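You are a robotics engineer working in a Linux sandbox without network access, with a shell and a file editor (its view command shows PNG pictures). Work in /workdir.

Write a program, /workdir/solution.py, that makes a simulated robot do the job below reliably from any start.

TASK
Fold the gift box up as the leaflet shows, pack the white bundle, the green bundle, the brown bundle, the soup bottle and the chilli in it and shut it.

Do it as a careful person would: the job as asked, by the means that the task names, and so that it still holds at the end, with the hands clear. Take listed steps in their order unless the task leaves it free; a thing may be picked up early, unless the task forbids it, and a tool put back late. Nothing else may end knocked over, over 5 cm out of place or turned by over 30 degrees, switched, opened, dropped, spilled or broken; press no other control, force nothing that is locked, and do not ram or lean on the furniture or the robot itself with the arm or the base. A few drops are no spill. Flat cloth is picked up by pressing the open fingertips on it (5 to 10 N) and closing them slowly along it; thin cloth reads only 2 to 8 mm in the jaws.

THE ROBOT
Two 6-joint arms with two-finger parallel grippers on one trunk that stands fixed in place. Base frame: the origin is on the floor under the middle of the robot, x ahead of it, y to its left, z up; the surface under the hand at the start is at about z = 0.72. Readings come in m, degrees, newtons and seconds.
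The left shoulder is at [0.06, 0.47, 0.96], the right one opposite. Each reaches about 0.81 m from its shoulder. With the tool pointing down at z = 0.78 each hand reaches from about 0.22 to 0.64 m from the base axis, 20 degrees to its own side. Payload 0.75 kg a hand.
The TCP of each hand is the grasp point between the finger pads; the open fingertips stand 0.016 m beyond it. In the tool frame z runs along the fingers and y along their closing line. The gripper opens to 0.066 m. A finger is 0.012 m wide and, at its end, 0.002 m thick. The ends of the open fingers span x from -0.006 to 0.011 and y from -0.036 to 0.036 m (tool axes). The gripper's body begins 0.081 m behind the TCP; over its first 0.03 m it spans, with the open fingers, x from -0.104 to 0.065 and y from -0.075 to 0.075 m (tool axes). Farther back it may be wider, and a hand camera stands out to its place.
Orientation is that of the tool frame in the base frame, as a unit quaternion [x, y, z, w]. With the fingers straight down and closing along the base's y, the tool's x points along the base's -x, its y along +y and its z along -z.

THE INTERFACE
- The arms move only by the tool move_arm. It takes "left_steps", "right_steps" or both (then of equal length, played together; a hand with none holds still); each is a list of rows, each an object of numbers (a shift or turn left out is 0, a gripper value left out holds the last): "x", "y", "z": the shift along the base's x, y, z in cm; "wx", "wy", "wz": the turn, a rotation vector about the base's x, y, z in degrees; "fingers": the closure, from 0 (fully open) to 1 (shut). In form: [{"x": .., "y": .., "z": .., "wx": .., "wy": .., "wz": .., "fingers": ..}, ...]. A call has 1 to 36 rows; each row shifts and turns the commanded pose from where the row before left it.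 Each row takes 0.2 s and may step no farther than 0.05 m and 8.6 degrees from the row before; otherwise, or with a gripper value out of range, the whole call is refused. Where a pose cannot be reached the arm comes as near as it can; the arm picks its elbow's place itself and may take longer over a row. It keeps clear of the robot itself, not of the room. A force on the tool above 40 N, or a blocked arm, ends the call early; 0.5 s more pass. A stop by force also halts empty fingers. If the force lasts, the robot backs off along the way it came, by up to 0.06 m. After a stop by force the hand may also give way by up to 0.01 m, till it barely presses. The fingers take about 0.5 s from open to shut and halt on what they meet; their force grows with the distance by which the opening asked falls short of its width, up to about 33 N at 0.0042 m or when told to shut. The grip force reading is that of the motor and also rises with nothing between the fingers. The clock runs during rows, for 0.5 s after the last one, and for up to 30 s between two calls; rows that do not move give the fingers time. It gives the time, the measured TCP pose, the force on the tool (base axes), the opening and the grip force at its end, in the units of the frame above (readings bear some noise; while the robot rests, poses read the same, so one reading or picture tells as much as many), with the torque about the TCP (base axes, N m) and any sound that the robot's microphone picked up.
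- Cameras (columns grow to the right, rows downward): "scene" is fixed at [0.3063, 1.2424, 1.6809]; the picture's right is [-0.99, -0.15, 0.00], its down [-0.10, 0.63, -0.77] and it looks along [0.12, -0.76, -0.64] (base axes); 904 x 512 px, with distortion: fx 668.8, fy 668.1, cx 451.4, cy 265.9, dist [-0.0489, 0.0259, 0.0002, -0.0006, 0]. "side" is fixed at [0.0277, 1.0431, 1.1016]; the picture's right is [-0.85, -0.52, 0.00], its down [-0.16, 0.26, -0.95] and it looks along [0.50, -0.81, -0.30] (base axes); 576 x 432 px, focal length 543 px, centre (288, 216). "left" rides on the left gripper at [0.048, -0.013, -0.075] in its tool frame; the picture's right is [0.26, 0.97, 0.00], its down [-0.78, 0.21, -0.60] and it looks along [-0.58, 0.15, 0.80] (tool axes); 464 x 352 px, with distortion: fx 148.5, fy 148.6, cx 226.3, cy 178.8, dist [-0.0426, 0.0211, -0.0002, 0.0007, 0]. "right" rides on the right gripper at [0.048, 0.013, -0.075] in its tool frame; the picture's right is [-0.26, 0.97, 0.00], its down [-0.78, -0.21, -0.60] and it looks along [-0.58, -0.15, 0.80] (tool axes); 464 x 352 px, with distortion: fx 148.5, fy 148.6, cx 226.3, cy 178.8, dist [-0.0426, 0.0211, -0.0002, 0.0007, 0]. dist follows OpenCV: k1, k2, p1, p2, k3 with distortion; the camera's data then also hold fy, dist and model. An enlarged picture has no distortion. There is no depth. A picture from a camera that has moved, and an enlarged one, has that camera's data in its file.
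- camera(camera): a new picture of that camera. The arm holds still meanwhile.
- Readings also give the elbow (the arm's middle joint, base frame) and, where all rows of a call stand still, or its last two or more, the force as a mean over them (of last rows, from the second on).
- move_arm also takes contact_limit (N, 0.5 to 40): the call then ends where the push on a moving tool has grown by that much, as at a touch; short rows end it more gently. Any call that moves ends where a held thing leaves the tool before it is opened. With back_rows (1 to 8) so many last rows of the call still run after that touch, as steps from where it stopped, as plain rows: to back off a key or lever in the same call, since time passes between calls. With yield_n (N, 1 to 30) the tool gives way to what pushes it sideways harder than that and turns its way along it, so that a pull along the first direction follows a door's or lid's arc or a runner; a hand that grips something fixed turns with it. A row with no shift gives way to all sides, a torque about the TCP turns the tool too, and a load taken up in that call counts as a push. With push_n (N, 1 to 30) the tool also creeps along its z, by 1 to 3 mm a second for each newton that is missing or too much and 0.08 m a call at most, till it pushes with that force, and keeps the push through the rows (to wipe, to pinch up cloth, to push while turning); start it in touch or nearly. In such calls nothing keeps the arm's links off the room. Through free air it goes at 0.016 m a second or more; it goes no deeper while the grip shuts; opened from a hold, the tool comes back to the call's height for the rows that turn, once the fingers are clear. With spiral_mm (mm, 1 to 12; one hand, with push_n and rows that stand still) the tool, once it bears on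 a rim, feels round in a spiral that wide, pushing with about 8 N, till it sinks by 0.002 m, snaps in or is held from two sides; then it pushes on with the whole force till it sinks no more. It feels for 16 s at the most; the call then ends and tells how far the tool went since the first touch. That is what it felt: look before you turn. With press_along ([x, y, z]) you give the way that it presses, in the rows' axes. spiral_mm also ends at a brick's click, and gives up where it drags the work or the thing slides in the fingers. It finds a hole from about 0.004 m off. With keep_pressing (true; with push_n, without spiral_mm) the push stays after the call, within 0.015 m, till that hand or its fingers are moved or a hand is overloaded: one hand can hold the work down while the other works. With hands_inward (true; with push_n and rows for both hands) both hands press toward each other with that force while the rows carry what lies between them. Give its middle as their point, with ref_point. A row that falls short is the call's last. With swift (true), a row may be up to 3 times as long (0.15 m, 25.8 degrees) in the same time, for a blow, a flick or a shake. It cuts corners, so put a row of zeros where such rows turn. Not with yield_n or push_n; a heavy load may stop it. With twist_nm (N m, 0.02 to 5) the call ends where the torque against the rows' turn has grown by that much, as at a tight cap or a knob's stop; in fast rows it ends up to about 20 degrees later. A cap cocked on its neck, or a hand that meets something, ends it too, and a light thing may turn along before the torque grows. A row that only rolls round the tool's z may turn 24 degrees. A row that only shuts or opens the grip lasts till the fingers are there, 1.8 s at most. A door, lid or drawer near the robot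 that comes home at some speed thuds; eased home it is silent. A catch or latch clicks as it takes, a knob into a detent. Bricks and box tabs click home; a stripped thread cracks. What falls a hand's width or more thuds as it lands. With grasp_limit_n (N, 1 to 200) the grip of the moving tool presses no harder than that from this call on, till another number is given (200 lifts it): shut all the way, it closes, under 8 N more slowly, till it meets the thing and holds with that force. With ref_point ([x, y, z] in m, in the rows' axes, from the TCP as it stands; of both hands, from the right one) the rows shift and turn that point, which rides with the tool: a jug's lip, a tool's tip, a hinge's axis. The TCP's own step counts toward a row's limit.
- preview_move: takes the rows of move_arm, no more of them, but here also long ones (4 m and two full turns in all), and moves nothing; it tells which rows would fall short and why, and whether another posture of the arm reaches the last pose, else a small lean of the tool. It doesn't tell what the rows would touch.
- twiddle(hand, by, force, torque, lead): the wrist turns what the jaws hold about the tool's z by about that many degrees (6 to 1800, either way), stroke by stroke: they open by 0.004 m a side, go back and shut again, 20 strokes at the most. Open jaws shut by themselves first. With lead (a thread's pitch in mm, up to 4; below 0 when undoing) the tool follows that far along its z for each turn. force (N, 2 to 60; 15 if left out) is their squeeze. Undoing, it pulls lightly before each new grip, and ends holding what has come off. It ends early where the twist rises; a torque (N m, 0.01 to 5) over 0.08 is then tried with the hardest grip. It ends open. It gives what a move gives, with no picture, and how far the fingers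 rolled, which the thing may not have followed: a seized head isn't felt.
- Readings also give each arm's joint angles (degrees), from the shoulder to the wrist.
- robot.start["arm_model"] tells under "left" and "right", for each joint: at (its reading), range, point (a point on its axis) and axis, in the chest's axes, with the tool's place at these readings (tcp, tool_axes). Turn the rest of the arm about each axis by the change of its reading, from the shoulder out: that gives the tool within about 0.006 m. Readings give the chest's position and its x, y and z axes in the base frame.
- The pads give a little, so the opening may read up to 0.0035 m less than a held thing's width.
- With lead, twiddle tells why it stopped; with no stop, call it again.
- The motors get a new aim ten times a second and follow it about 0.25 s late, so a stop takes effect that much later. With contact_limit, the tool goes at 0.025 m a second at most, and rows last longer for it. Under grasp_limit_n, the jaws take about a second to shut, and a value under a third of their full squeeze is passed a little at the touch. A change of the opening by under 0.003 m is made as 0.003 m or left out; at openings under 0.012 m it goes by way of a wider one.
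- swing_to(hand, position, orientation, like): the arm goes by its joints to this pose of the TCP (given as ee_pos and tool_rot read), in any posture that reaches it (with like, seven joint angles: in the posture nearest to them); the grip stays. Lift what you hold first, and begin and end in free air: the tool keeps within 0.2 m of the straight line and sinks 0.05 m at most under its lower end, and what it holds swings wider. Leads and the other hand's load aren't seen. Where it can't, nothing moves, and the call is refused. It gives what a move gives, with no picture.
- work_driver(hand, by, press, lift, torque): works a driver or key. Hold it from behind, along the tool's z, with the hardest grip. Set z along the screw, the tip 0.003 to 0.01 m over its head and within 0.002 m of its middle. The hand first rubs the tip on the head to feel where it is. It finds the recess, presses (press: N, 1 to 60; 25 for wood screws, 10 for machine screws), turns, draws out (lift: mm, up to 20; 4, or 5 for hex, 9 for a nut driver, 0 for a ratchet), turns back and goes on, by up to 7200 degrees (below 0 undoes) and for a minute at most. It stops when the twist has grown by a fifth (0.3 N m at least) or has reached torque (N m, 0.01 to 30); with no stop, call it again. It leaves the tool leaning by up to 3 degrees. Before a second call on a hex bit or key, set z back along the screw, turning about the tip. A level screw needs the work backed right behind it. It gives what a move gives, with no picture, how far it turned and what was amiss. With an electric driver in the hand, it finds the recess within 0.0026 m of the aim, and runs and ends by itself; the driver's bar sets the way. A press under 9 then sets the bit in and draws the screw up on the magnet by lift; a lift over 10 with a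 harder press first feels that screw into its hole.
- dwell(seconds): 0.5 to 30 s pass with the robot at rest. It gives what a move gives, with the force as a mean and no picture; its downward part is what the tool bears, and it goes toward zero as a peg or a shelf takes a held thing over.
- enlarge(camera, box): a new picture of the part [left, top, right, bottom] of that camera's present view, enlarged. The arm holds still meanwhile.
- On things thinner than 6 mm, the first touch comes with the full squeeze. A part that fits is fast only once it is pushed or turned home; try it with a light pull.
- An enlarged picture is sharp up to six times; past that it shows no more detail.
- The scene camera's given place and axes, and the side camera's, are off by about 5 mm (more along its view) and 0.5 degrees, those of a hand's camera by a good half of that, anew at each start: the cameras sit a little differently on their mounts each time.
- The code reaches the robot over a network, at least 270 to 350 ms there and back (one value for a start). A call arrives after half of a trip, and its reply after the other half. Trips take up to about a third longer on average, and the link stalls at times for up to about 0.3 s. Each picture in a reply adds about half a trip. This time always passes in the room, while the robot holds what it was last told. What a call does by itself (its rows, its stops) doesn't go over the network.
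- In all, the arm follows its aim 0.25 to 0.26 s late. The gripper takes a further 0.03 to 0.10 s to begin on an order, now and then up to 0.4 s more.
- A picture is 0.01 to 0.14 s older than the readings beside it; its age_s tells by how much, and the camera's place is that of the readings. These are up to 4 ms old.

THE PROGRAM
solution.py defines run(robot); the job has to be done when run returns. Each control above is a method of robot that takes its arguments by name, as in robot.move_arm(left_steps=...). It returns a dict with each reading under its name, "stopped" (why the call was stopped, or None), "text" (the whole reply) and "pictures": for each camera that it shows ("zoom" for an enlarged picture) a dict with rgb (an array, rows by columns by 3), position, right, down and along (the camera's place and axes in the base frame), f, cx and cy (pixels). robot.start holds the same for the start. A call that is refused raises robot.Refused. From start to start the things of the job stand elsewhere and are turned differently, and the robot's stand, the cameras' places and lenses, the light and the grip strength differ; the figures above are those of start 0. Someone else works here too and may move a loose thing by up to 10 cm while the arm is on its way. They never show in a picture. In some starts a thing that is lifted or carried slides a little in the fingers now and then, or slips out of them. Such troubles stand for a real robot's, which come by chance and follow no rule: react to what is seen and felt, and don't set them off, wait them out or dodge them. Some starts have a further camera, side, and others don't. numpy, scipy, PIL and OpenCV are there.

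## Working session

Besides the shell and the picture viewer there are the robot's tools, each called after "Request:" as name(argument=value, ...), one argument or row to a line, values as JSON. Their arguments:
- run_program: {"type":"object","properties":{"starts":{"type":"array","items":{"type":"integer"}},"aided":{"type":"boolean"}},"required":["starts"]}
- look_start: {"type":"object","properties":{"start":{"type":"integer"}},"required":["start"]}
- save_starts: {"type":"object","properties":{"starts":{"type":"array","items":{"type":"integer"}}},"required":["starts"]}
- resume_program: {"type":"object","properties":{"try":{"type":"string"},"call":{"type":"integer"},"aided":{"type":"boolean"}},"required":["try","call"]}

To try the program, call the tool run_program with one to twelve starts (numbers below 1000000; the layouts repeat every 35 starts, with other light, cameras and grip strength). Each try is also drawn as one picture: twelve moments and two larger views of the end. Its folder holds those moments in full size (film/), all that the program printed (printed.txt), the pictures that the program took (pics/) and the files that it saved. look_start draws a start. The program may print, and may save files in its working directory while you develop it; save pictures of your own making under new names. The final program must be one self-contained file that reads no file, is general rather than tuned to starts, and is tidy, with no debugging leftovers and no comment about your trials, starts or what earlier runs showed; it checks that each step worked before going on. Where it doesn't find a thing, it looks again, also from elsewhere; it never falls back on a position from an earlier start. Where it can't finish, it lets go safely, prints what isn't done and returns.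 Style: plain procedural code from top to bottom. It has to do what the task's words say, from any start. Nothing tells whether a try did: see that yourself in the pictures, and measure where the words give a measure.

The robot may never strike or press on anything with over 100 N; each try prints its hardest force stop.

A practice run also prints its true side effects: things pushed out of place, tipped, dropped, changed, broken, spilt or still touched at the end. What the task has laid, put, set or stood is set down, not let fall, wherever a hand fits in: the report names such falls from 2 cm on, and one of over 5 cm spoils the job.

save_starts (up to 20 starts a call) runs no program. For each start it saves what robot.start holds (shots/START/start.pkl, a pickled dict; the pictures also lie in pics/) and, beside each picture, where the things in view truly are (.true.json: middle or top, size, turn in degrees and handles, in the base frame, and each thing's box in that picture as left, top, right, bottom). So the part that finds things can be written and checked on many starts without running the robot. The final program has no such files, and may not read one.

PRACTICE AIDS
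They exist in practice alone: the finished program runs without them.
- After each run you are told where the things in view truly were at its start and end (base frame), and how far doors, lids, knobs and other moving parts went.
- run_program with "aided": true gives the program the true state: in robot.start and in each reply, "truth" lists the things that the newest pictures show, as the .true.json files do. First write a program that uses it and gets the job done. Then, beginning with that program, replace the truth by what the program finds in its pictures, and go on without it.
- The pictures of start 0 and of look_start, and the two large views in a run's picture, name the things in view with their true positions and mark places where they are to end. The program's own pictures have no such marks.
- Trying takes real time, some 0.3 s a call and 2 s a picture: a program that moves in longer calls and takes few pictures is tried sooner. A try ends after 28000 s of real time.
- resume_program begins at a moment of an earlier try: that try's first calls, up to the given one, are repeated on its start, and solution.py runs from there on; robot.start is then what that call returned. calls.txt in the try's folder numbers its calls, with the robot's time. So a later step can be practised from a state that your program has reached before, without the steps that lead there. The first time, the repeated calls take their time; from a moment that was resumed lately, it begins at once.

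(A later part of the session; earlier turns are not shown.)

```bash
cd /workdir/src && cat b_box.py c_find.py
```

```text
# ----------------------------------------------------------------------------------- the box's card

HALF_CARD = 1.5
TABLE_EDGE = 270  # the table begins at this x at the latest
POSE = ("x", "y", "yaw")


def cut_panels():
    """Each panel of the flat blank: its parent, a point and the axis of its crease, its outline."""
    def whole(half):
        return half + [(-u, v) for u, v in half[::-1]]

    def quarter(points, s, t=1):
        return [(s * u, t * v) for u, v in points][::s * t]

    panels = {
        "floor": (None, (0, 0), (1, 0), whole([(101.5, -81.5), (101.5, 81.5)])),
        "front": ("floor", (0, -81.5), (-1, 0), whole([(104, -134.7), (104, -88), (101.5, -81.5)])),
        "top": ("front", (0, -134.7), (-1, 0), whole([(99.3, -141.5), (99.3, -134.7)])),
        "inner": ("top", (0, -141.5), (-1, 0), whole([(38.5, -193.3), (40, -196.3), (72, -196.3),
                                                      (73.5, -193.3), (96.3, -193.3), (99.3, -141.5)])),
        "back": ("floor", (0, 81.5), (1, 0), whole([(101.6, 81.5), (101.6, 134.7)])),
        "lid": ("back", (0, 134.7), (1, 0), whole([(97, 134.7), (97, 287.8)])),
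        "flap": ("lid", (0, 287.8), (1, 0), whole([(92.5, 287.8), (80.7, 333)])),
    }
    side = [(101.5, -78.2), (155, -78.2), (155, 78.2), (101.5, 78.2)]
    ear = [(105.3, 78.2), (153.2, 78.2), (153.2, 119), (143, 138.7), (105.3, 138.7)]
    wing = [(97, 141), (106, 142.5), (114, 147.5), (123, 157), (133, 171.5), (142.5, 190),
            (142.5, 264), (97, 282.5)]
    for end, s in (("far", 1), ("near", -1)):
        panels[end + " side"] = ("floor", (s * 101.5, 0), (0, -s), quarter(side, s))
        panels[end + " back ear"] = (end + " side", (s * 102, 78.2), (1, 0), quarter(ear, s))
        panels[end + " front ear"] = (end + " side", (s * 102, -78.2), (-1, 0), quarter(ear, s, -1))
        panels[end + " wing"] = ("lid", (s * 97, 0), (0, -s), quarter(wing, s))
    return {name: dict(parent=parent, hinge=np.r_[hinge, 0.0], axis=np.r_[axis, 0.0], outline=np.array(outline))
            for name, (parent, hinge, axis, outline) in panels.items()}


def mark_rims(panels):
    """Points every 5 mm round each panel: the panel's number, the point and the way out of it."""
    marks = []
    for number, panel in enumerate(panels.values()):
        for a, b in zip(panel["outline"], np.roll(panel["outline"], -1, 0)):
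            count = int(length(b - a) / 5)
            du, dv = (b - a) / length(b - a)
            marks += [(number, *(a + (b - a) * (i + 0.5) / count), 0, dv, -du, 0) for i in range(count)]
    marks = np.array(marks)
    return marks[:, 0].astype(int), marks[:, 1:4], marks[:, 4:7]


PANELS = cut_panels()
RIM_PANEL, RIM_POINT, RIM_OUTWARD = mark_rims(PANELS)


def panel_frames(box):
    """The turn and shift that take each panel from the flat blank to the table frame."""
    frames = {"floor": (rz(box["yaw"]), np.array([box["x"], box["y"], HALF_CARD]))}
    for name, panel in list(PANELS.items())[1:]:
        R, shift = frames[panel["parent"]]
        fold = matrix(panel["axis"] * box.get(name, 0))
        frames[name] = (R @ fold, shift + R @ (panel["hinge"] - fold @ panel["hinge"]))
    return frames


def rims(box):
    """The rim points in the table frame, with their ways outward and their panels' normals."""
    R, shift = (np.array(part)[RIM_PANEL] for part in zip(*panel_frames(box).values()))
    return np.einsum("nij,nj->ni", R, RIM_POINT) + shift, np.einsum("nij,nj->ni", R, RIM_OUTWARD), R[:, :, 2]


# ----------------------------------------------------------------------------------------- pictures

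def note_mount(hand, picture):
    """Where the hand's camera is said to sit on the tool."""
    p, R, _ = forward(hand, joints(hand))
    place = np.array(picture["position"]) * 1000 - TABLE_HEIGHT * UP
    state[hand]["mount"] = R.T @ (place - p), R.T @ np.c_[picture["right"], picture["down"], picture["along"]]


def placed(view, errors):
    """The view with its camera where it truly was, given the errors of the arm and the mount."""
    hand, q = view["hand"], view["joints"]
    p, R, _ = forward(hand, q + misreading(hand, q, errors))
    offset, axes = state[hand]["mount"]
    return dict(view, place=p + R @ (offset + errors[10:13]), axes=R @ matrix(errors[13:16]) @ axes)


def take_view(hand):
    wait(0.5)
    picture = state["robot"].camera(camera=hand)["pictures"][hand]
    if "mount" not in state[hand]:
        note_mount(hand, picture)
    view = dict(hand=hand, joints=joints(hand), rgb=np.asarray(picture["rgb"]),
                focus=np.array([picture["f"], picture.get("fy", picture["f"])]),
                centre=np.array([picture["cx"], picture["cy"]]), dist=picture.get("dist", np.zeros(5)))
    return placed(view, state[hand]["errors"])


def project(view, points):
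    """The pixels of points in the table frame; what is far out of sight lands outside the picture."""
    rays = (points - view["place"]) @ view["axes"]
    depth = np.maximum(rays[..., 2], length(rays[..., :2]) / 2.4)
    x, y = rays[..., 0] / depth, rays[..., 1] / depth
    k1, k2, p1, p2, k3 = view["dist"]
    r = x * x + y * y
    gain = 1 + r * (k1 + r * (k2 + r * k3))
    bent = [x * gain + 2 * p1 * x * y + p2 * (r + 2 * x * x), y * gain + p1 * (r + 2 * y * y) + 2 * p2 * x * y]
    return np.stack(bent, -1) * view["focus"] + view["centre"]


def cast_on_table(view, points):
    """The spots (x, y) of the table that the view shows behind these points."""
    rays = points - view["place"]
    return (view["place"] - rays * view["place"][2] / np.minimum(rays[:, 2:], -1))[:, :2]


def sample(image, pixels):
    pixels = np.asarray(pixels, np.float32) - 0.5
    return cv2.remap(image, pixels[..., 0], pixels[..., 1], cv2.INTER_LINEAR)


def yellowness(view):
    """Card is yellower than the table, which may glare. Also gives where it is light enough to tell."""
    rgb = cv2.GaussianBlur(view["rgb"].astype(np.float32), (0, 0), 0.7)
    light = rgb.mean(2)
    usable = cv2.medianBlur(light, 5) > 0.4 * np.percentile(light, 85)
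    yellow = np.log((rgb[..., 0] + 0.5 * rgb[..., 1] + 10) / (1.5 * rgb[..., 2] + 10))
    yellow -= 0.15 * np.clip((rgb[..., 2] - 232) / 20, 0, 1)
    return yellow, cv2.erode(usable.astype(np.float32), np.ones((3, 3)))


def cover(box, shape, to_pixels):
    """The pixels that the card covers."""
    mask = np.zeros(shape, np.uint8)
    pixels = np.round((to_pixels(rims(box)[0]) - 0.5) * 16).astype(np.int32)
    for number in range(len(PANELS)):
        cv2.fillPoly(mask, [pixels[RIM_PANEL == number]], 1, shift=4)
    return cv2.morphologyEx(mask, cv2.MORPH_CLOSE, np.ones((3, 3))).astype(np.float32)


def fit_outline(model, spread, reaches):
    """Fit the card's outline to a picture. model(x) gives the view and the box for the unknowns x.

    spread is how far each unknown may be off and reaches how many pixels each round searches.
    Gives x, its information matrix, how many points met an edge and their share of those in sight.
    That share leaves out loose panels, whose angles are only guessed, and what may overhang the table.
    """
    x = np.zeros(len(spread))
    prior = np.diag(1 / np.array(spread, float) ** 2)
    yellow, usable = yellowness(model(x)[0])
    for reach in reaches:
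        view, box = model(x)
        points, outward, normal = rims(box)
        middle = project(view, points)
        along = project(view, points + 0.1 * np.cross(normal, outward)) - middle
        across = np.c_[along[:, 1], -along[:, 0]] / (length(along)[:, None] + 1e-9)
        across *= np.sign(((project(view, points + 0.1 * outward) - middle) * across).sum(1))[:, None]
        face = np.sign(((project(view, points + 0.1 * normal) - middle) * across).sum(1))[:, None]

        def edge(x):
            view, box = model(x)
            points, _, normal = rims(box)
            return project(view, points + HALF_CARD * face * normal)

        def lines(offsets):
            return pixels[:, None] + np.array(offsets)[:, None] * across[:, None]

        pixels = edge(x)
        covered = cover(box, yellow.shape, lambda points: project(view, points))
        on_outline = sample(covered, lines([2, 4])).max(1) < 0.5
        in_sight = on_outline & (sample(usable, lines([-2, 2])).min(1) > 0.99)
        offsets = np.arange(-reach, reach + 0.1, 0.5)
        inner, outer = lines(offsets - 1.5), lines(offsets + 1.5)
        clear = in_sight[:, None] & (np.minimum(sample(usable, inner), sample(usable, outer)) > 0.99)
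        strength = (np.clip(sample(yellow, inner) - sample(yellow, outer) - 0.04, 0, 0.2) * clear / 0.1) ** 2
        J = np.stack([((edge(x + 0.01 * e) - pixels) * across).sum(1) / 0.01 for e in np.eye(len(x))], 1)
        dx = np.zeros(len(x))
        for blur in np.geomspace(0.6 * reach, max(1.2, reach / 6), 12):
            pull = strength * np.exp(-0.5 * ((offsets - (J @ dx)[:, None]) / blur) ** 2)
            total = pull.sum(1)
            weight = total / (total + 0.5) / max(1, blur / 3) ** 2
            information = J.T @ (J * weight[:, None]) + prior
            dx = np.linalg.solve(information, J.T @ (weight * (pull @ offsets) / (total + 1e-9)) - prior @ x)
        x = x + dx
    met, firm = total > 0.2, np.array([name not in state["loose"] for name in PANELS])[RIM_PANEL]
    firm &= met | (cast_on_table(view, points)[:, 0] > TABLE_EDGE)
    return x, information, met.sum(), (met & firm).sum() / max(1, (in_sight & firm).sum())


def table_grid(low, high, step, height=0):
    """Points over the table; x goes along the columns and y along the rows."""
    x, y = np.meshgrid(np.arange(low[0], high[0], step), np.arange(low[1], high[1], step))
    return np.stack([x, y, np.full(x.shape, height)], -1).astype(float)


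def search_box(view, box):
    """The place and turn at which the box's outline matches the view best, anywhere within reach."""
    step, half = 4, 110
    grid = table_grid((100, -400), (750, 800), step)
    pixels = project(view, grid)
    yellow, usable = (sample(image, pixels) for image in yellowness(view))
    usable = (usable > 0.99).astype(np.float32)
    around = cv2.GaussianBlur(yellow * usable, (0, 0), 3) / (cv2.GaussianBlur(usable, (0, 0), 3) + 1e-6)
    contrast = np.clip(yellow - around, -0.03, 0.03) * usable
    within_reach = (np.abs(grid[..., :2] - [400, 140]) < [180, 350]).all(-1)

    def to_cells(points):
        return (cast_on_table(view, points) - [box["x"], box["y"]]) / step + half + 0.5

    found = []
    for yaw in range(-60, 61, 2):
        shape = cover(dict(box, yaw=yaw), (2 * half + 1,) * 2, to_cells)
        shape -= cv2.GaussianBlur(shape, (0, 0), 3)
        match = cv2.filter2D(contrast, -1, shape, borderType=cv2.BORDER_CONSTANT) * within_reach
        found.append((match.max(), yaw, *grid[np.unravel_index(match.argmax(), match.shape)][:2]))
    _, yaw, x, y = max(found)
    return dict(box, x=x, y=y, yaw=yaw)


def fit_box(view, box, reaches, least=20):
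    """The box's pose and the angles of its folded panels as the view shows them, or None."""
    names = [name for name in box if name in PANELS and name not in state["fixed"]]
    spread = dict(x=10, y=10, yaw=3, **{name: 5 for name in names})

    def model(x):
        return view, dict(box, **{name: box[name] + change for name, change in zip(spread, x)})

    x, _, count, share = fit_outline(model, list(spread.values()), reaches)
    return model(x)[1] if count > least and share > 0.75 else None


def find_box(view):
    return fit_box(view, search_box(view, state["box"]), (8, 5, 3), 50)


def see_box(hand, reaches=(12, 5, 3)):
    """Measure the box from where the hand is, else from higher up. Gives the view from where it is."""
    view = take_view(hand)
    box = fit_box(view, state["box"], reaches) or find_box(view)
    if box is None:
        p, R = tip_pose(hand, state[hand]["goal"])
        rise(hand, 150)
        for spot in ((380, 100), (420, 0), (350, -50)):
            swing(hand, over((spot[0], spot[1] - 110 * HANDS[hand], 280), pointing(0)))
            box = find_box(take_view(hand))
            if box:
                break
        require(box, "the box can't be seen")
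        swing(hand, over((p[0], p[1], max(p[2], 150)), R))
    state["box"] = box
    return view


def hover(hand, point, R, width=None, y=0):
    """Go to a point above the box and look, until the box is found to have stayed where it was."""
    for _ in range(4):
        aim = at(point, R, width, y)
        swing(hand, aim)
        see_box(hand)
        if length(at(point, R, width, y)["p"] - aim["p"]) < 8:
            return
    raise Trouble("the box does not stay in one place")


# -------------------------------------------------------------------------------------- calibration

# How far the errors of an arm may go: joint offsets, flex, the camera's shift and the camera's turn.
ERROR_SPREAD = np.array([1, 1, 1, 3, 3, 4, 2, 2, 4, 4, 3, 3, 3, 0.3, 0.3, 0.3])

# Where the hands look from (x, y, z, heading, leans): first from high up, then as they will work.
FAR_STANDS = {
    "left": [(340, 250, 260, 0, 0, 0), (400, 180, 200, -90, 0, 15), (340, 330, 180, -140, 0, -10),
             (400, 300, 160, -30, -20, 0), (330, 200, 170, 20, 15, 20), (400, 230, 200, 80, -10, -15)],
    "right": [(330, 0, 250, 0, 0, -25), (400, -10, 200, -35, -15, -30), (320, 40, 150, 30, 10, -30),
              (400, 40, 220, 90, -10, -35), (330, 30, 260, 130, 0, -25), (330, 30, 150, 165, 0, -10)],
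}
NEAR_STANDS = {
    "left": [(490, 180, 120, -150, 0, 0), (490, 130, 90, -90, 0, 0), (300, 80, 110, -90, 0, 0),
             (350, 150, 120, -45, 20, -15), (400, 230, 110, 0, 0, 0), (400, 200, 110, 0, 0, 40),
             (400, 0, 100, 0, 0, 30), (450, 60, 140, 0, -25, 0), (330, -50, 120, 80, -20, 12),
             (380, 30, 110, 90, 0, 28), (300, 120, 120, 90, 0, 10), (470, 130, 120, 90, 0, 10)],
    "right": [(330, -20, 110, 150, 0, 0), (400, -40, 130, 90, 0, -10), (460, -80, 110, 90, 0, 0),
              (310, -50, 140, 45, 20, 0), (450, 0, 130, 20, -25, -10), (400, 20, 150, 0, 0, -25),
              (440, -90, 100, 0, 0, -40), (380, -90, 110, 0, 0, 0), (330, -80, 130, -40, 0, 15),
              (300, -60, 110, -90, 0, 0), (410, 0, 110, -90, 0, -30), (400, -40, 140, -80, -20, 0)],
}


def sight_blank(view):
    """Measure the hand camera's pose against the flat blank, or None if it can't be made out."""
    fits = []
    for box in (state["box"], search_box(view, state["box"])):
        def model(x):
            return dict(view, place=view["place"] + x[:3], axes=matrix(x[3:]) @ view["axes"]), box

        x, information, count, share = fit_outline(model, [15] * 3 + [4] * 3, (16, 8, 4, 3))
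        if count > 50 and share > 0.6:
            scatter = 0.5 * np.linalg.inv(information) + np.diag([0.4] * 3 + [0.12] * 3) ** 2
            weight = np.linalg.cholesky(np.linalg.inv(scatter)).T
            fits.append(dict(model(x)[0], rgb=None, box=box, weight=weight, count=count))
    return max(fits, key=lambda fit: fit["count"], default=None)


def misfit(sight, errors, pose):
    """How far a sight is from what the arm's errors and the blank's pose (x, y, yaw) make of it."""
    box, view = sight["box"], placed(sight, errors)
    turn = rz(box["yaw"] - pose[2])
    place = turn @ (view["place"] - [pose[0], pose[1], 0]) + [box["x"], box["y"], 0]
    return np.r_[sight["place"] - place, turn_of(sight["axes"] @ (turn @ view["axes"]).T)]


def fingertip_pixels(view, errors):
    """Where the front corners of the open fingertips should show in the hand's own picture."""
    offset, axes = state[view["hand"]]["mount"]
    mounted = dict(view, place=offset + errors[10:13], axes=matrix(errors[13:16]) @ axes)
    return project(mounted, np.array([(9.3, -OPEN / 2, 14.7), (9.3, OPEN / 2, 14.7)]))


def find_fingertips(views):
    """Where those corners do show: the fingers are what stays dark in all the views."""
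    grey = np.percentile([view["rgb"].mean(2) for view in views], 80, axis=0).astype(np.float32)
    corners = []
    for inward, pixel in zip((1, -1), fingertip_pixels(views[0], np.zeros(16))):
        around = table_grid(pixel - 20, pixel + 20, 0.25)[..., :2]
        patch = sample(grey, around)
        dark = around[patch < (patch.min() + np.percentile(patch, 80)) / 2]
        corners.append(dark[(dark @ [inward, -1]).argmax()])
    return dict(views[0], rgb=None, corners=np.array(corners))


def solve_errors(rounds):
    """Fit both arms' errors to rounds of sights, the blank lying still in each. Gives the misfit."""
    def unpack(z):
        return dict(zip(HANDS, z[:32].reshape(2, 16) * ERROR_SPREAD)), z[32:].reshape(-1, 3)

    def residuals(z):
        errors, poses = unpack(z)
        tips = [fingertip_pixels(state[hand]["tips"], errors[hand]) - state[hand]["tips"]["corners"]
                for hand in HANDS]
        seen = [sight["weight"] @ misfit(sight, errors[sight["hand"]], pose)
                for sights, pose in zip(rounds, poses) for sight in sights]
        return np.r_[z[:32], np.ravel(tips) / 0.7, np.ravel(seen)]

    guess = [state[hand]["errors"] / ERROR_SPREAD for hand in HANDS]
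    guess += [[sights[-1]["box"][key] for key in POSE] for sights in rounds]
    result = least_squares(residuals, np.concatenate(guess), max_nfev=4)
    result = least_squares(residuals, result.x, loss="soft_l1", f_scale=2, max_nfev=8, ftol=1e-3)
    errors, poses = unpack(result.x)
    for hand in HANDS:
        state[hand]["errors"] = errors[hand]
    state["box"] = dict(zip(POSE, poses[-1]))
    return np.percentile(np.abs(result.fun[-6 * len(rounds[-1]):]), 90)


def learn_errors(views):
    """Fit the errors to the views twice, as the blank is made out better once they are roughly known."""
    for reach in (200, 40):
        views = [placed(view, state[view["hand"]]["errors"]) for view in views]
        sights = list(filter(None, map(sight_blank, views)))
        places = np.array([(sight["box"]["x"], sight["box"]["y"]) for sight in sights])
        sights = [sight for sight, place in zip(sights, places) if length(place - np.median(places, 0)) < reach]
        require(sights, "the flat box can't be seen")
        left_over = solve_errors(state["rounds"] + [sights])
    enough = all(sum(sight["hand"] == hand for sight in sights) >= len(views) / 4 for hand in HANDS)
    require(enough and left_over < 3, "the flat box can't be made out")
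    state["rounds"].append(sights)


def calibrate(stands):
    """Look at the flat blank from many poses and learn the arms' errors."""
    views = {hand: [] for hand in HANDS}
    for hand in HANDS:
        for stand in stands[hand]:
            swing(hand, over(stand[:3], pointing(*stand[3:]), OPEN))
            views[hand].append(take_view(hand))
        rest(hand)
        state[hand]["tips"] = find_fingertips(views[hand])
    learn_errors(views["left"] + views["right"])


# --------------------------------------------------------------------------------------- the things

def strip(first, last, inner, outer):
    """Points (as complex numbers) from first to last along a thing and from inner to outer on both sides."""
    along = first + (last - first) * (np.arange(61) + 0.5) / 61
    across = inner + (outer - inner) * (np.arange(61) * 0.382 % 1)
    return np.r_[along + 1j * across, along - 1j * across]


def arc(first, last, inner, outer):
    """Points between two angles and two radii."""
    return (inner + (outer - inner) * (np.arange(122) * 0.382 % 1)) * 1j ** (np.linspace(first, last, 122) / 90)


def bundle(band, noodles, edge, v):
    looks = [(band, strip(-20, 20, 0, 12), 0.5), (band, strip(-20, 20, 12, 20), -1),
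             (band, strip(20, 35, 0, 12), -0.5), (band, strip(-35, -20, 0, 12), -0.5),
             (noodles, strip(20, 85, 0, 12), 0.45), (noodles, strip(-85, -20, 0, 12), 0.45),
             (edge, strip(-85, 85, 0, 12), 0), (edge, strip(-85, 85, 12, 17), -1)]
    return dict(size=(170, 24), height=16, slot=(0, v), looks=looks)


# Each thing, in the order of packing: its length and width, the height at which it is seen, its place
# in the box, and its looks: a tone, points on it, and the least share of that tone (if below 0, the most).
THINGS = {
    "white bundle": bundle("red", "pale", "cream", -42),
    "green bundle": bundle("dark green", "green", "green", -13),
    "brown bundle": bundle("blue", "brown", "brown", 16),
    "soup bottle": dict(size=(94, 32), height=22, slot=(28, 51), looks=[
        ("red", strip(30, 47, 0, 9), 0.2), ("red", strip(30, 47, 9, 18), -0.3),
        ("red", strip(52, 62, 0, 9), -0.3),
        ("dark", strip(16, 28, 0, 15), 0.25), ("dark", strip(-45, 16, 12, 16), 0.3),
        ("dark", strip(-47, -41, 0, 15), 0.15), ("dark", strip(-45, 28, 17, 22), -1),
        ("pale", strip(-40, 14, 0, 12), 0.55)]),
    "chilli": dict(size=(36, 36), height=26, slot=(-53, 51), looks=[
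        ("red line", arc(0, 360, 15.5, 18.5), 0.6), ("pink", arc(0, 360, 15.5, 18.5), 0.3),
        ("pale", arc(0, 360, 9, 15), 0.7), ("red", arc(0, 360, 7, 14), -0.2),
        ("red line", arc(0, 360, 21, 26), -0.5),
        *[("red line", arc(first, first + 105, 15.5, 19), 0.2) for first in range(0, 360, 45)]]),
}
SURVEY_STANDS = [(480, -300, 210, -90, 0, -30), (520, -180, 210, -45, 21, -21), (360, -120, 210, -90, 0, -30),
                 (480, -480, 210, 0, 30, 0), (440, 0, 210, -90, 0, -30), (520, -300, 210, 45, 11, 11),
                 (380, -300, 190, 0, 25, 0), (520, -480, 210, 45, 21, 21), (440, -60, 170, 45, 0, 0)]
# What the open fingers leave of the right camera's picture, in focal lengths; the left one is its mirror.
PAST_THE_FINGERS = np.array([(-1.7, -1.3), (1.7, -1.3), (1.7, -0.37), (0.3, -0.35), (0.3, -0.2), (0.95, 1.2),
                             (-0.48, 1.2), (-0.27, -0.16), (-0.38, -0.2), (-0.92, 0.22), (-1.7, 0.39)])


def tones(view):
    """How much each pixel has of each tone, from 0 to 1."""
    def ramp(value, none, full):
        return np.clip((value - none) / (full - none), 0, 1).astype(np.float32)

    logs = np.log(cv2.GaussianBlur(view["rgb"].astype(np.float32), (0, 0), 0.5) + 10)
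    table = cover(state["box"], logs.shape[:2], lambda points: project(view, points)) < 0.5
    table[len(table) // 2:] = False
    r, g, b = np.moveaxis(logs - np.percentile(logs[table], 70, axis=0), 2, 0)
    red, green, pale = ramp(r - g, 0.35, 0.75), ramp(np.minimum(g - r, g - b), 0.06, 0.16), ramp(b, -0.85, -0.5)
    line = ramp(cv2.morphologyEx(r - g, cv2.MORPH_TOPHAT, np.ones((15, 15))), 0.03, 0.15)
    corners = PAST_THE_FINGERS * [HANDS[view["hand"]], 1] * view["focus"] + view["centre"]
    return {"red": red, "red line": np.maximum(red, line), "pink": ramp(r - g, 0.1, 0.45),
            "green": green, "dark green": green * ramp(r - b, 0.25, 0.05), "blue": ramp(b - g, 0.12, 0.35),
            "brown": ramp(r - b, 0.12, 0.3) * ramp(r - g, 0, 0.1) * ramp(b, -0.5, -0.8),
            "dark": ramp(r, -0.4, -1), "pale": pale, "cream": pale * ramp(r - b + 0.3 * r, -0.2, 0.2),
            "clear": cv2.fillPoly(np.zeros(r.shape, np.float32), [corners.astype(np.int32)], 1)}


def match_thing(view, name, lifted=0):
    """The pose (x, y, yaw) at which the thing's looks match the view best, and each look's margin."""
    thing, low, step = THINGS[name], (190, -680), 1.5
    long, wide = thing["size"]
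    grid = table_grid(low, (800, 400), step, thing["height"] + lifted)
    pixels = project(view, grid)
    flat = {tone: sample(image, pixels) for tone, image in tones(view).items()}
    flat["clear"] *= length(grid - view["place"]) < 1.8 * (view["place"][2] - grid[..., 2])

    def share_of(image, points, poses):
        spots = poses[:, :1] + 1j * poses[:, 1:2] + points * 1j ** (poses[:, 2:] / 90)
        cells = (np.stack([spots.real, spots.imag], -1) - low) / step + 0.5
        return sample(image * flat["clear"], cells).mean(1)

    def margins(poses, every=1):
        for tone, points, bound in thing["looks"]:
            share = share_of(flat[tone], points[::every], poses) / (share_of(1, points[::every], poses) + 0.01)
            yield (share if bound >= 0 else -share) - bound

    def in_sight(poses, every=1):
        return 2 * (share_of(1, strip(-long / 2, long / 2, 0, wide / 2)[::every], poses) - 0.85)

    def best_of(poses, every=1):
        scores = sum(margin + 4 * np.minimum(margin, 0) for margin in margins(poses, every))
        return poses[[(scores + in_sight(poses, every)).argmax()]]

    tone, points, _ = thing["looks"][0]
    blobs = cv2.GaussianBlur(flat[tone] * flat["clear"], (0, 0), 9)[::3, ::3]
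    strongest = np.argsort(cv2.GaussianBlur(blobs, (0, 0), 8) - blobs, axis=None)[:800]
    seeds = grid[::3, ::3].reshape(-1, 3)[strongest]
    pose = best_of(np.concatenate([seeds * [1, 1, 0] - points.mean().real * rz(yaw)[:, 0] + yaw * UP
                                   for yaw in range(0, 360, 10 if long > wide else 360)]), 7)
    for reach in (4, 3, 2, 2, 1, 1, 0.5):
        nudges = np.array(list(itertools.product((0, -reach, reach), repeat=3)))
        pose = best_of(pose + nudges * [1, 1, long > wide])
    return pose[0], np.concatenate([*margins(pose), in_sight(pose)])


def survey(names, first=0):
    """Find the things from high up, looking from further places while one of them is in doubt."""
    best = dict.fromkeys(names, -np.inf)
    for stand in np.roll(SURVEY_STANDS, -first, 0):
        doubtful = [name for name in names if best[name] < 0.1]
        if doubtful:
            swing("right", over(stand[:3], pointing(*stand[3:]), OPEN))
            view = take_view("right")
        for name in doubtful:
            pose, margins = match_thing(view, name)
            if margins.min() > best[name]:
                best[name], state["things"][name] = margins.min(), pose
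    for name in names:
        require(best[name] > -0.12, f"the {name} can't be found")
```

```bash
cd /workdir/src && cat d_carry.py
```

```text
# ---------------------------------------------------------------------------------------- carrying

GRASP_HEIGHT = 9
CARRY_HEIGHT = 85
LOOK_HEIGHT = 110
TRUNK = 195  # the x from which a low hand is well clear of the robot's trunk


def tool_for(heading, pitch, roll=0):
    """The tool across a thing that lies along heading, tipped along it by pitch and aside by roll."""
    return rz(heading) @ rx(roll) @ DOWN @ ry(pitch)


def lookout(spot, R):
    """The aim from which the hand's camera has a good view of a spot on the table."""
    return over(np.r_[spot[:2] + 0.45 * LOOK_HEIGHT * R[:2, 2] / R[2, 2], LOOK_HEIGHT], R, OPEN)


def strain(hand, spot, R):
    """How awkward it is to bring the tip down at a spot on the table; infinite if it can't be done."""
    points = np.array([(*spot, GRASP_HEIGHT), (*spot, LOOK_HEIGHT), lookout(spot, R)["p"]])
    angles = [solve(hand, point, R) for point in points]
    x, y, z = (HULL @ R.T + points[0]).T
    meets_robot = ((x < TRUNK) & (z < 150)).any()
    if meets_robot or z.min() < 26 or any(q is None or q[4] < 15 or abs(q[5]) > 160 for q in angles):
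        return np.inf
    if np.ptp(angles, axis=0)[3] > 70:
        return np.inf
    low = angles[0]
    near_leaflet = np.maximum(0, np.minimum(x - 560 - 0.4 * z, y + 100)).max()
    return near_leaflet / 3 + 4 * max(0, low[1] - 62) + max(0, 25 - low[4]) + abs(low[5]) / 30


def grasps(hand, name):
    """The ways (heading, pitch, roll) in which the hand can take the thing, the easiest first."""
    x, y, yaw = state["things"][name]
    long, wide = THINGS[name]["size"]
    headings = (yaw, yaw + 180) if long > wide else range(0, 360, 30)
    rolls = (0, -8, 8, -16, 16) if long > wide else (0,)
    ways = itertools.product(headings, (0, -10, 10, -20, 20, -30, -38, -43), rolls)
    costs = {way: strain(hand, (x, y), tool_for(*way)) + abs(way[1]) + 3 * abs(way[2]) for way in ways}
    return sorted((way for way in costs if costs[way] < np.inf), key=costs.get)


def spine(name, pose):
    """Points along the middle of a thing that lies at (x, y, yaw)."""
    long, wide = THINGS[name]["size"]
    return np.array(pose[:2]) + np.outer(np.linspace(-0.5, 0.5, 9), rz(pose[2])[:2, 0]) * (long - wide)


def in_the_way(name, pose, margin=0):
    """Whether the thing lies where the blank or a low hand passes during the folding."""
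    x, y = spine(name, pose).T
    return ((x < 590 + margin) & (y > -250 - margin) | (abs(x - 445) < 50 + margin) & (y > -375 - margin)).any()


def free_places(hand, name):
    """Places with room for the thing: out of the way for the right hand, in its reach for the left."""
    if hand == "right":
        places = itertools.product(range(-550, -250, 15), range(310, 550, 15), (0, 90, 45, -45))
    else:
        places = itertools.product(range(-90, 0, 15), range(300, 470, 20), (0, -45, -90, 45))
    others = [spine(other, pose) for other, pose in state["things"].items() if other != name]
    others = np.concatenate(others + [rims(state["box"])[0][::3, :2]])
    for y, x, yaw in places:
        points = spine(name, (x, y, yaw))
        if hand == "right" and in_the_way(name, (x, y, yaw), 10) or points[:, 0].min() < 280:
            continue
        if length(points[:, None] - others).min() > 58:
            yield x, y, yaw


def slot(name):
    """The thing's place in the box. The round jar is set down with the fingers closing along u."""
    axes, origin = box_frame()
    long, wide = THINGS[name]["size"]
    x, y, _ = origin + axes @ [*THINGS[name]["slot"], 0]
    return x, y, state["box"]["yaw"] + (0 if long > wide else 90)


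def level_route(start, end, pitch):
    """Aims that carry a thing level from one pose (x, y, heading) to another."""
    return [over((x, y, CARRY_HEIGHT), tool_for(heading, pitch))
            for x, y, heading in np.linspace(start, end, 4)]


def plan_carry(hand, name, places):
    """A grasp of the thing and the first of the places (x, y, heading) it can be set down at, or None."""
    x, y, _ = state["things"][name]
    places = list(places)
    for heading, pitch, roll in grasps(hand, name)[:12]:
        q = solve(hand, np.array([x, y, CARRY_HEIGHT]), tool_for(heading, pitch, roll))
        for *spot, yaw in places:
            turn = (yaw - heading + 90) % 180 - 90
            for goal in (heading + turn, heading + turn - np.copysign(180, turn)):
                if strain(hand, spot, tool_for(goal, pitch)) < 25:
                    route = level_route((x, y, heading), (*spot, goal), pitch)[2 if roll else 1:]
                    if straight_path(hand, q, np.zeros(6), 0, route, 40, 10):
                        return (heading, pitch, roll), (*spot, goal), route
    return None


def look_at_thing(hand, name, R):
    """Measure the thing from just above it. Tells whether it lies about where it was thought to.

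    Glare may spoil its looks, so a poor match counts for more with each search that leads back here.
    """
    make_room(hand)
    swing(hand, lookout(state["things"][name], R))
    pose, margins = match_thing(take_view(hand), name)
    moved = length(pose[:2] - state["things"][name][:2]) > 15
    if margins.min() < (0 if moved else -0.1 * (1 + state["searches"])):
        rise(hand, 150)
        make_room("right")
        survey([name], state["searches"])
        state["searches"] += 1
        return False
    state["things"][name], state["searches"] = pose, 0
    return not moved


def drag_into_reach(name):
    """Hook the shut fingers over a thing that can't be taken: pull it off the trunk, or toward a shoulder."""
    ways = {hand: np.r_[state["things"][name][:2] - shoulder(hand)[:2], 0] for hand in HANDS}
    hand = min(HANDS, key=lambda hand: length(ways[hand]))
    if state["things"][name][0] < TRUNK + 100:
        heading, pitch = 165 * HANDS[hand], -38
    else:
        heading = np.degrees(np.arctan2(ways[hand][1], ways[hand][0]))
        pitch = -np.interp(length(ways[hand]), [510, 680], [0, 44])
    R, out = tool_for(heading, pitch), rz(heading)[:, 0]
    if look_at_thing(hand, name, R):
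        points = [np.r_[state["things"][name][:2], 8] + past * out for past in range(31, 0, -2)]
        beyond = next((point for point in points
                       if point[0] > TRUNK - 10 and solve(hand, point + 2 * out, R) is not None), points[-1])
        move(hand, over(beyond + 60 * UP, R, 0), over(beyond + 30 * UP, R))
        work(hand, over(beyond, R, push=-UP), step=4)
        work(hand, over(beyond - 95 * out, tool_for(heading, 0.6 * pitch), push=-UP - out), step=8)
        press(hand, 0)
        rise(hand, LOOK_HEIGHT)
        state["things"][name] -= 80 * out


def take(hand, name, R, gap):
    """Close the fingers on the thing and lift it. Tells whether it is in the hand."""
    x, y, _ = state["things"][name]
    wide = THINGS[name]["size"][1]
    height = max(GRASP_HEIGHT, 2 + (wide / 2 + gap) * abs(R[2, 1]))
    swing(hand, over((x, y, LOOK_HEIGHT), R, wide + 2 * gap))
    move(hand, over((x, y, 42), R))
    move(hand, over((x, y, height), R), step=10)
    grip(hand, 0, 12)
    if abs(opening(hand) - wide) > 7:
        grip(hand, opening(hand) + 2 * gap)
        rise(hand, LOOK_HEIGHT)
        return False
    rise(hand, CARRY_HEIGHT)
    return opening(hand) > 10


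def set_down(hand, place, pitch, floor):
    x, y, heading = place
    R = tool_for(heading, pitch)
    move(hand, over((x, y, CARRY_HEIGHT), R), over((x, y, 45), R))
    if opening(hand) > 10:
        move(hand, over((x, y, floor + GRASP_HEIGHT), R), step=10)
        grip(hand, opening(hand) + 7)
    rise(hand, LOOK_HEIGHT)


def make_room(hand):
    """Rest the other arm, so that this one has the middle of the table."""
    other = "left" if hand == "right" else "right"
    if abs(tip_pose(other, state[other]["goal"])[0][1]) < 280:
        rest(other)


def is_packed(name, slack):
    x, y, yaw = state["things"][name]
    long, wide = THINGS[name]["size"]
    u, v = (in_box_frame(np.array([x, y, 0]))[:2] - THINGS[name]["slot"]) / slack
    askew = abs((yaw - state["box"]["yaw"] + 90) % 180 - 90)
    return abs(u) < 6 and -14 < v < 7 and (long == wide or askew < 7 * slack)


def aim_into_box(name, heading):
    """Look at the box and at how the thing sits in the fingers. Gives the hand's place (x, y, heading)."""
    view = see_box("right", (5, 3))
    x, y, yaw = slot(name)
    pose, margins = match_thing(view, name, CARRY_HEIGHT - GRASP_HEIGHT)
    slid, aside, _ = (pose - tip_pose("right", view["joints"])[0]) @ rz(heading)
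    if margins[0] > 0 and abs(aside) < 8 and 5 < abs(slid) < THINGS[name]["size"][0] / 2:
        x, y = (x, y) - slid * rz(heading)[:2, 0]
    return x, y, heading + (yaw - heading + 90) % 180 - 90


def bring(name, pack):
    """Put the thing into the box, or else out of the way within easy reach of the right hand."""
    for tries in range(12):
        if pack and tries and is_packed(name, 1 + tries / 12):
            return
        hand, plan = "right", plan_carry("right", name, [slot(name)]) if pack else None
        into_box = plan is not None
        for helper in ("right", "left"):
            if plan is None:
                hand, plan = helper, plan_carry(helper, name, free_places(helper, name))
        if plan is None:
            drag_into_reach(name)
            continue
        (heading, pitch, roll), place, route = plan
        yaw = state["things"][name][2]
        if not look_at_thing(hand, name, tool_for(heading, pitch, roll)):
            continue
        x, y, new_yaw = state["things"][name]
        turned = (new_yaw - yaw + 90) % 180 - 90
        R = tool_for(heading + turned, pitch, roll)
        cramped = pack and np.abs(in_box_frame(np.array([x, y, 0]))).max() < 85
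        if abs(turned) > 8 or strain(hand, (x, y), R) == np.inf or not take(hand, name, R, 5 if cramped else 10):
            continue
        try:
            move(hand, *route, turn=8)
            if into_box:
                place = aim_into_box(name, place[2])
            set_down(hand, place, pitch, 2 * HALF_CARD if into_box else 0)
        except Trouble:
            rise(hand, CARRY_HEIGHT)
            swing(hand, over((x, y, CARRY_HEIGHT), R))
            set_down(hand, (x, y, heading + turned), pitch, 0)
            raise
        state["things"][name] = np.array(slot(name) if into_box else place, float)
        arrived = look_at_thing(hand, name, tool_for(place[2], pitch))
        if into_box:
            see_box(hand)
        if arrived and not pack and hand == "right":
            return
    raise Trouble(f"the {name} can't be brought to its place")


def clear_table():
    """Move the things away from where the box is folded, the nearest to the right arm first."""
    for _ in range(4):
        make_room("right")
        survey(THINGS)
        poses = state["things"]
        distance = {name: length(poses[name][:2] - shoulder("right")[:2]) for name in THINGS}
        names = [name for name in THINGS if in_the_way(name, poses[name]) or distance[name] > 575]
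        for name in sorted(names, key=distance.get):
            bring(name, pack=False)
        if not names:
            return rest("right")
    raise Trouble("the table can't be cleared")
```

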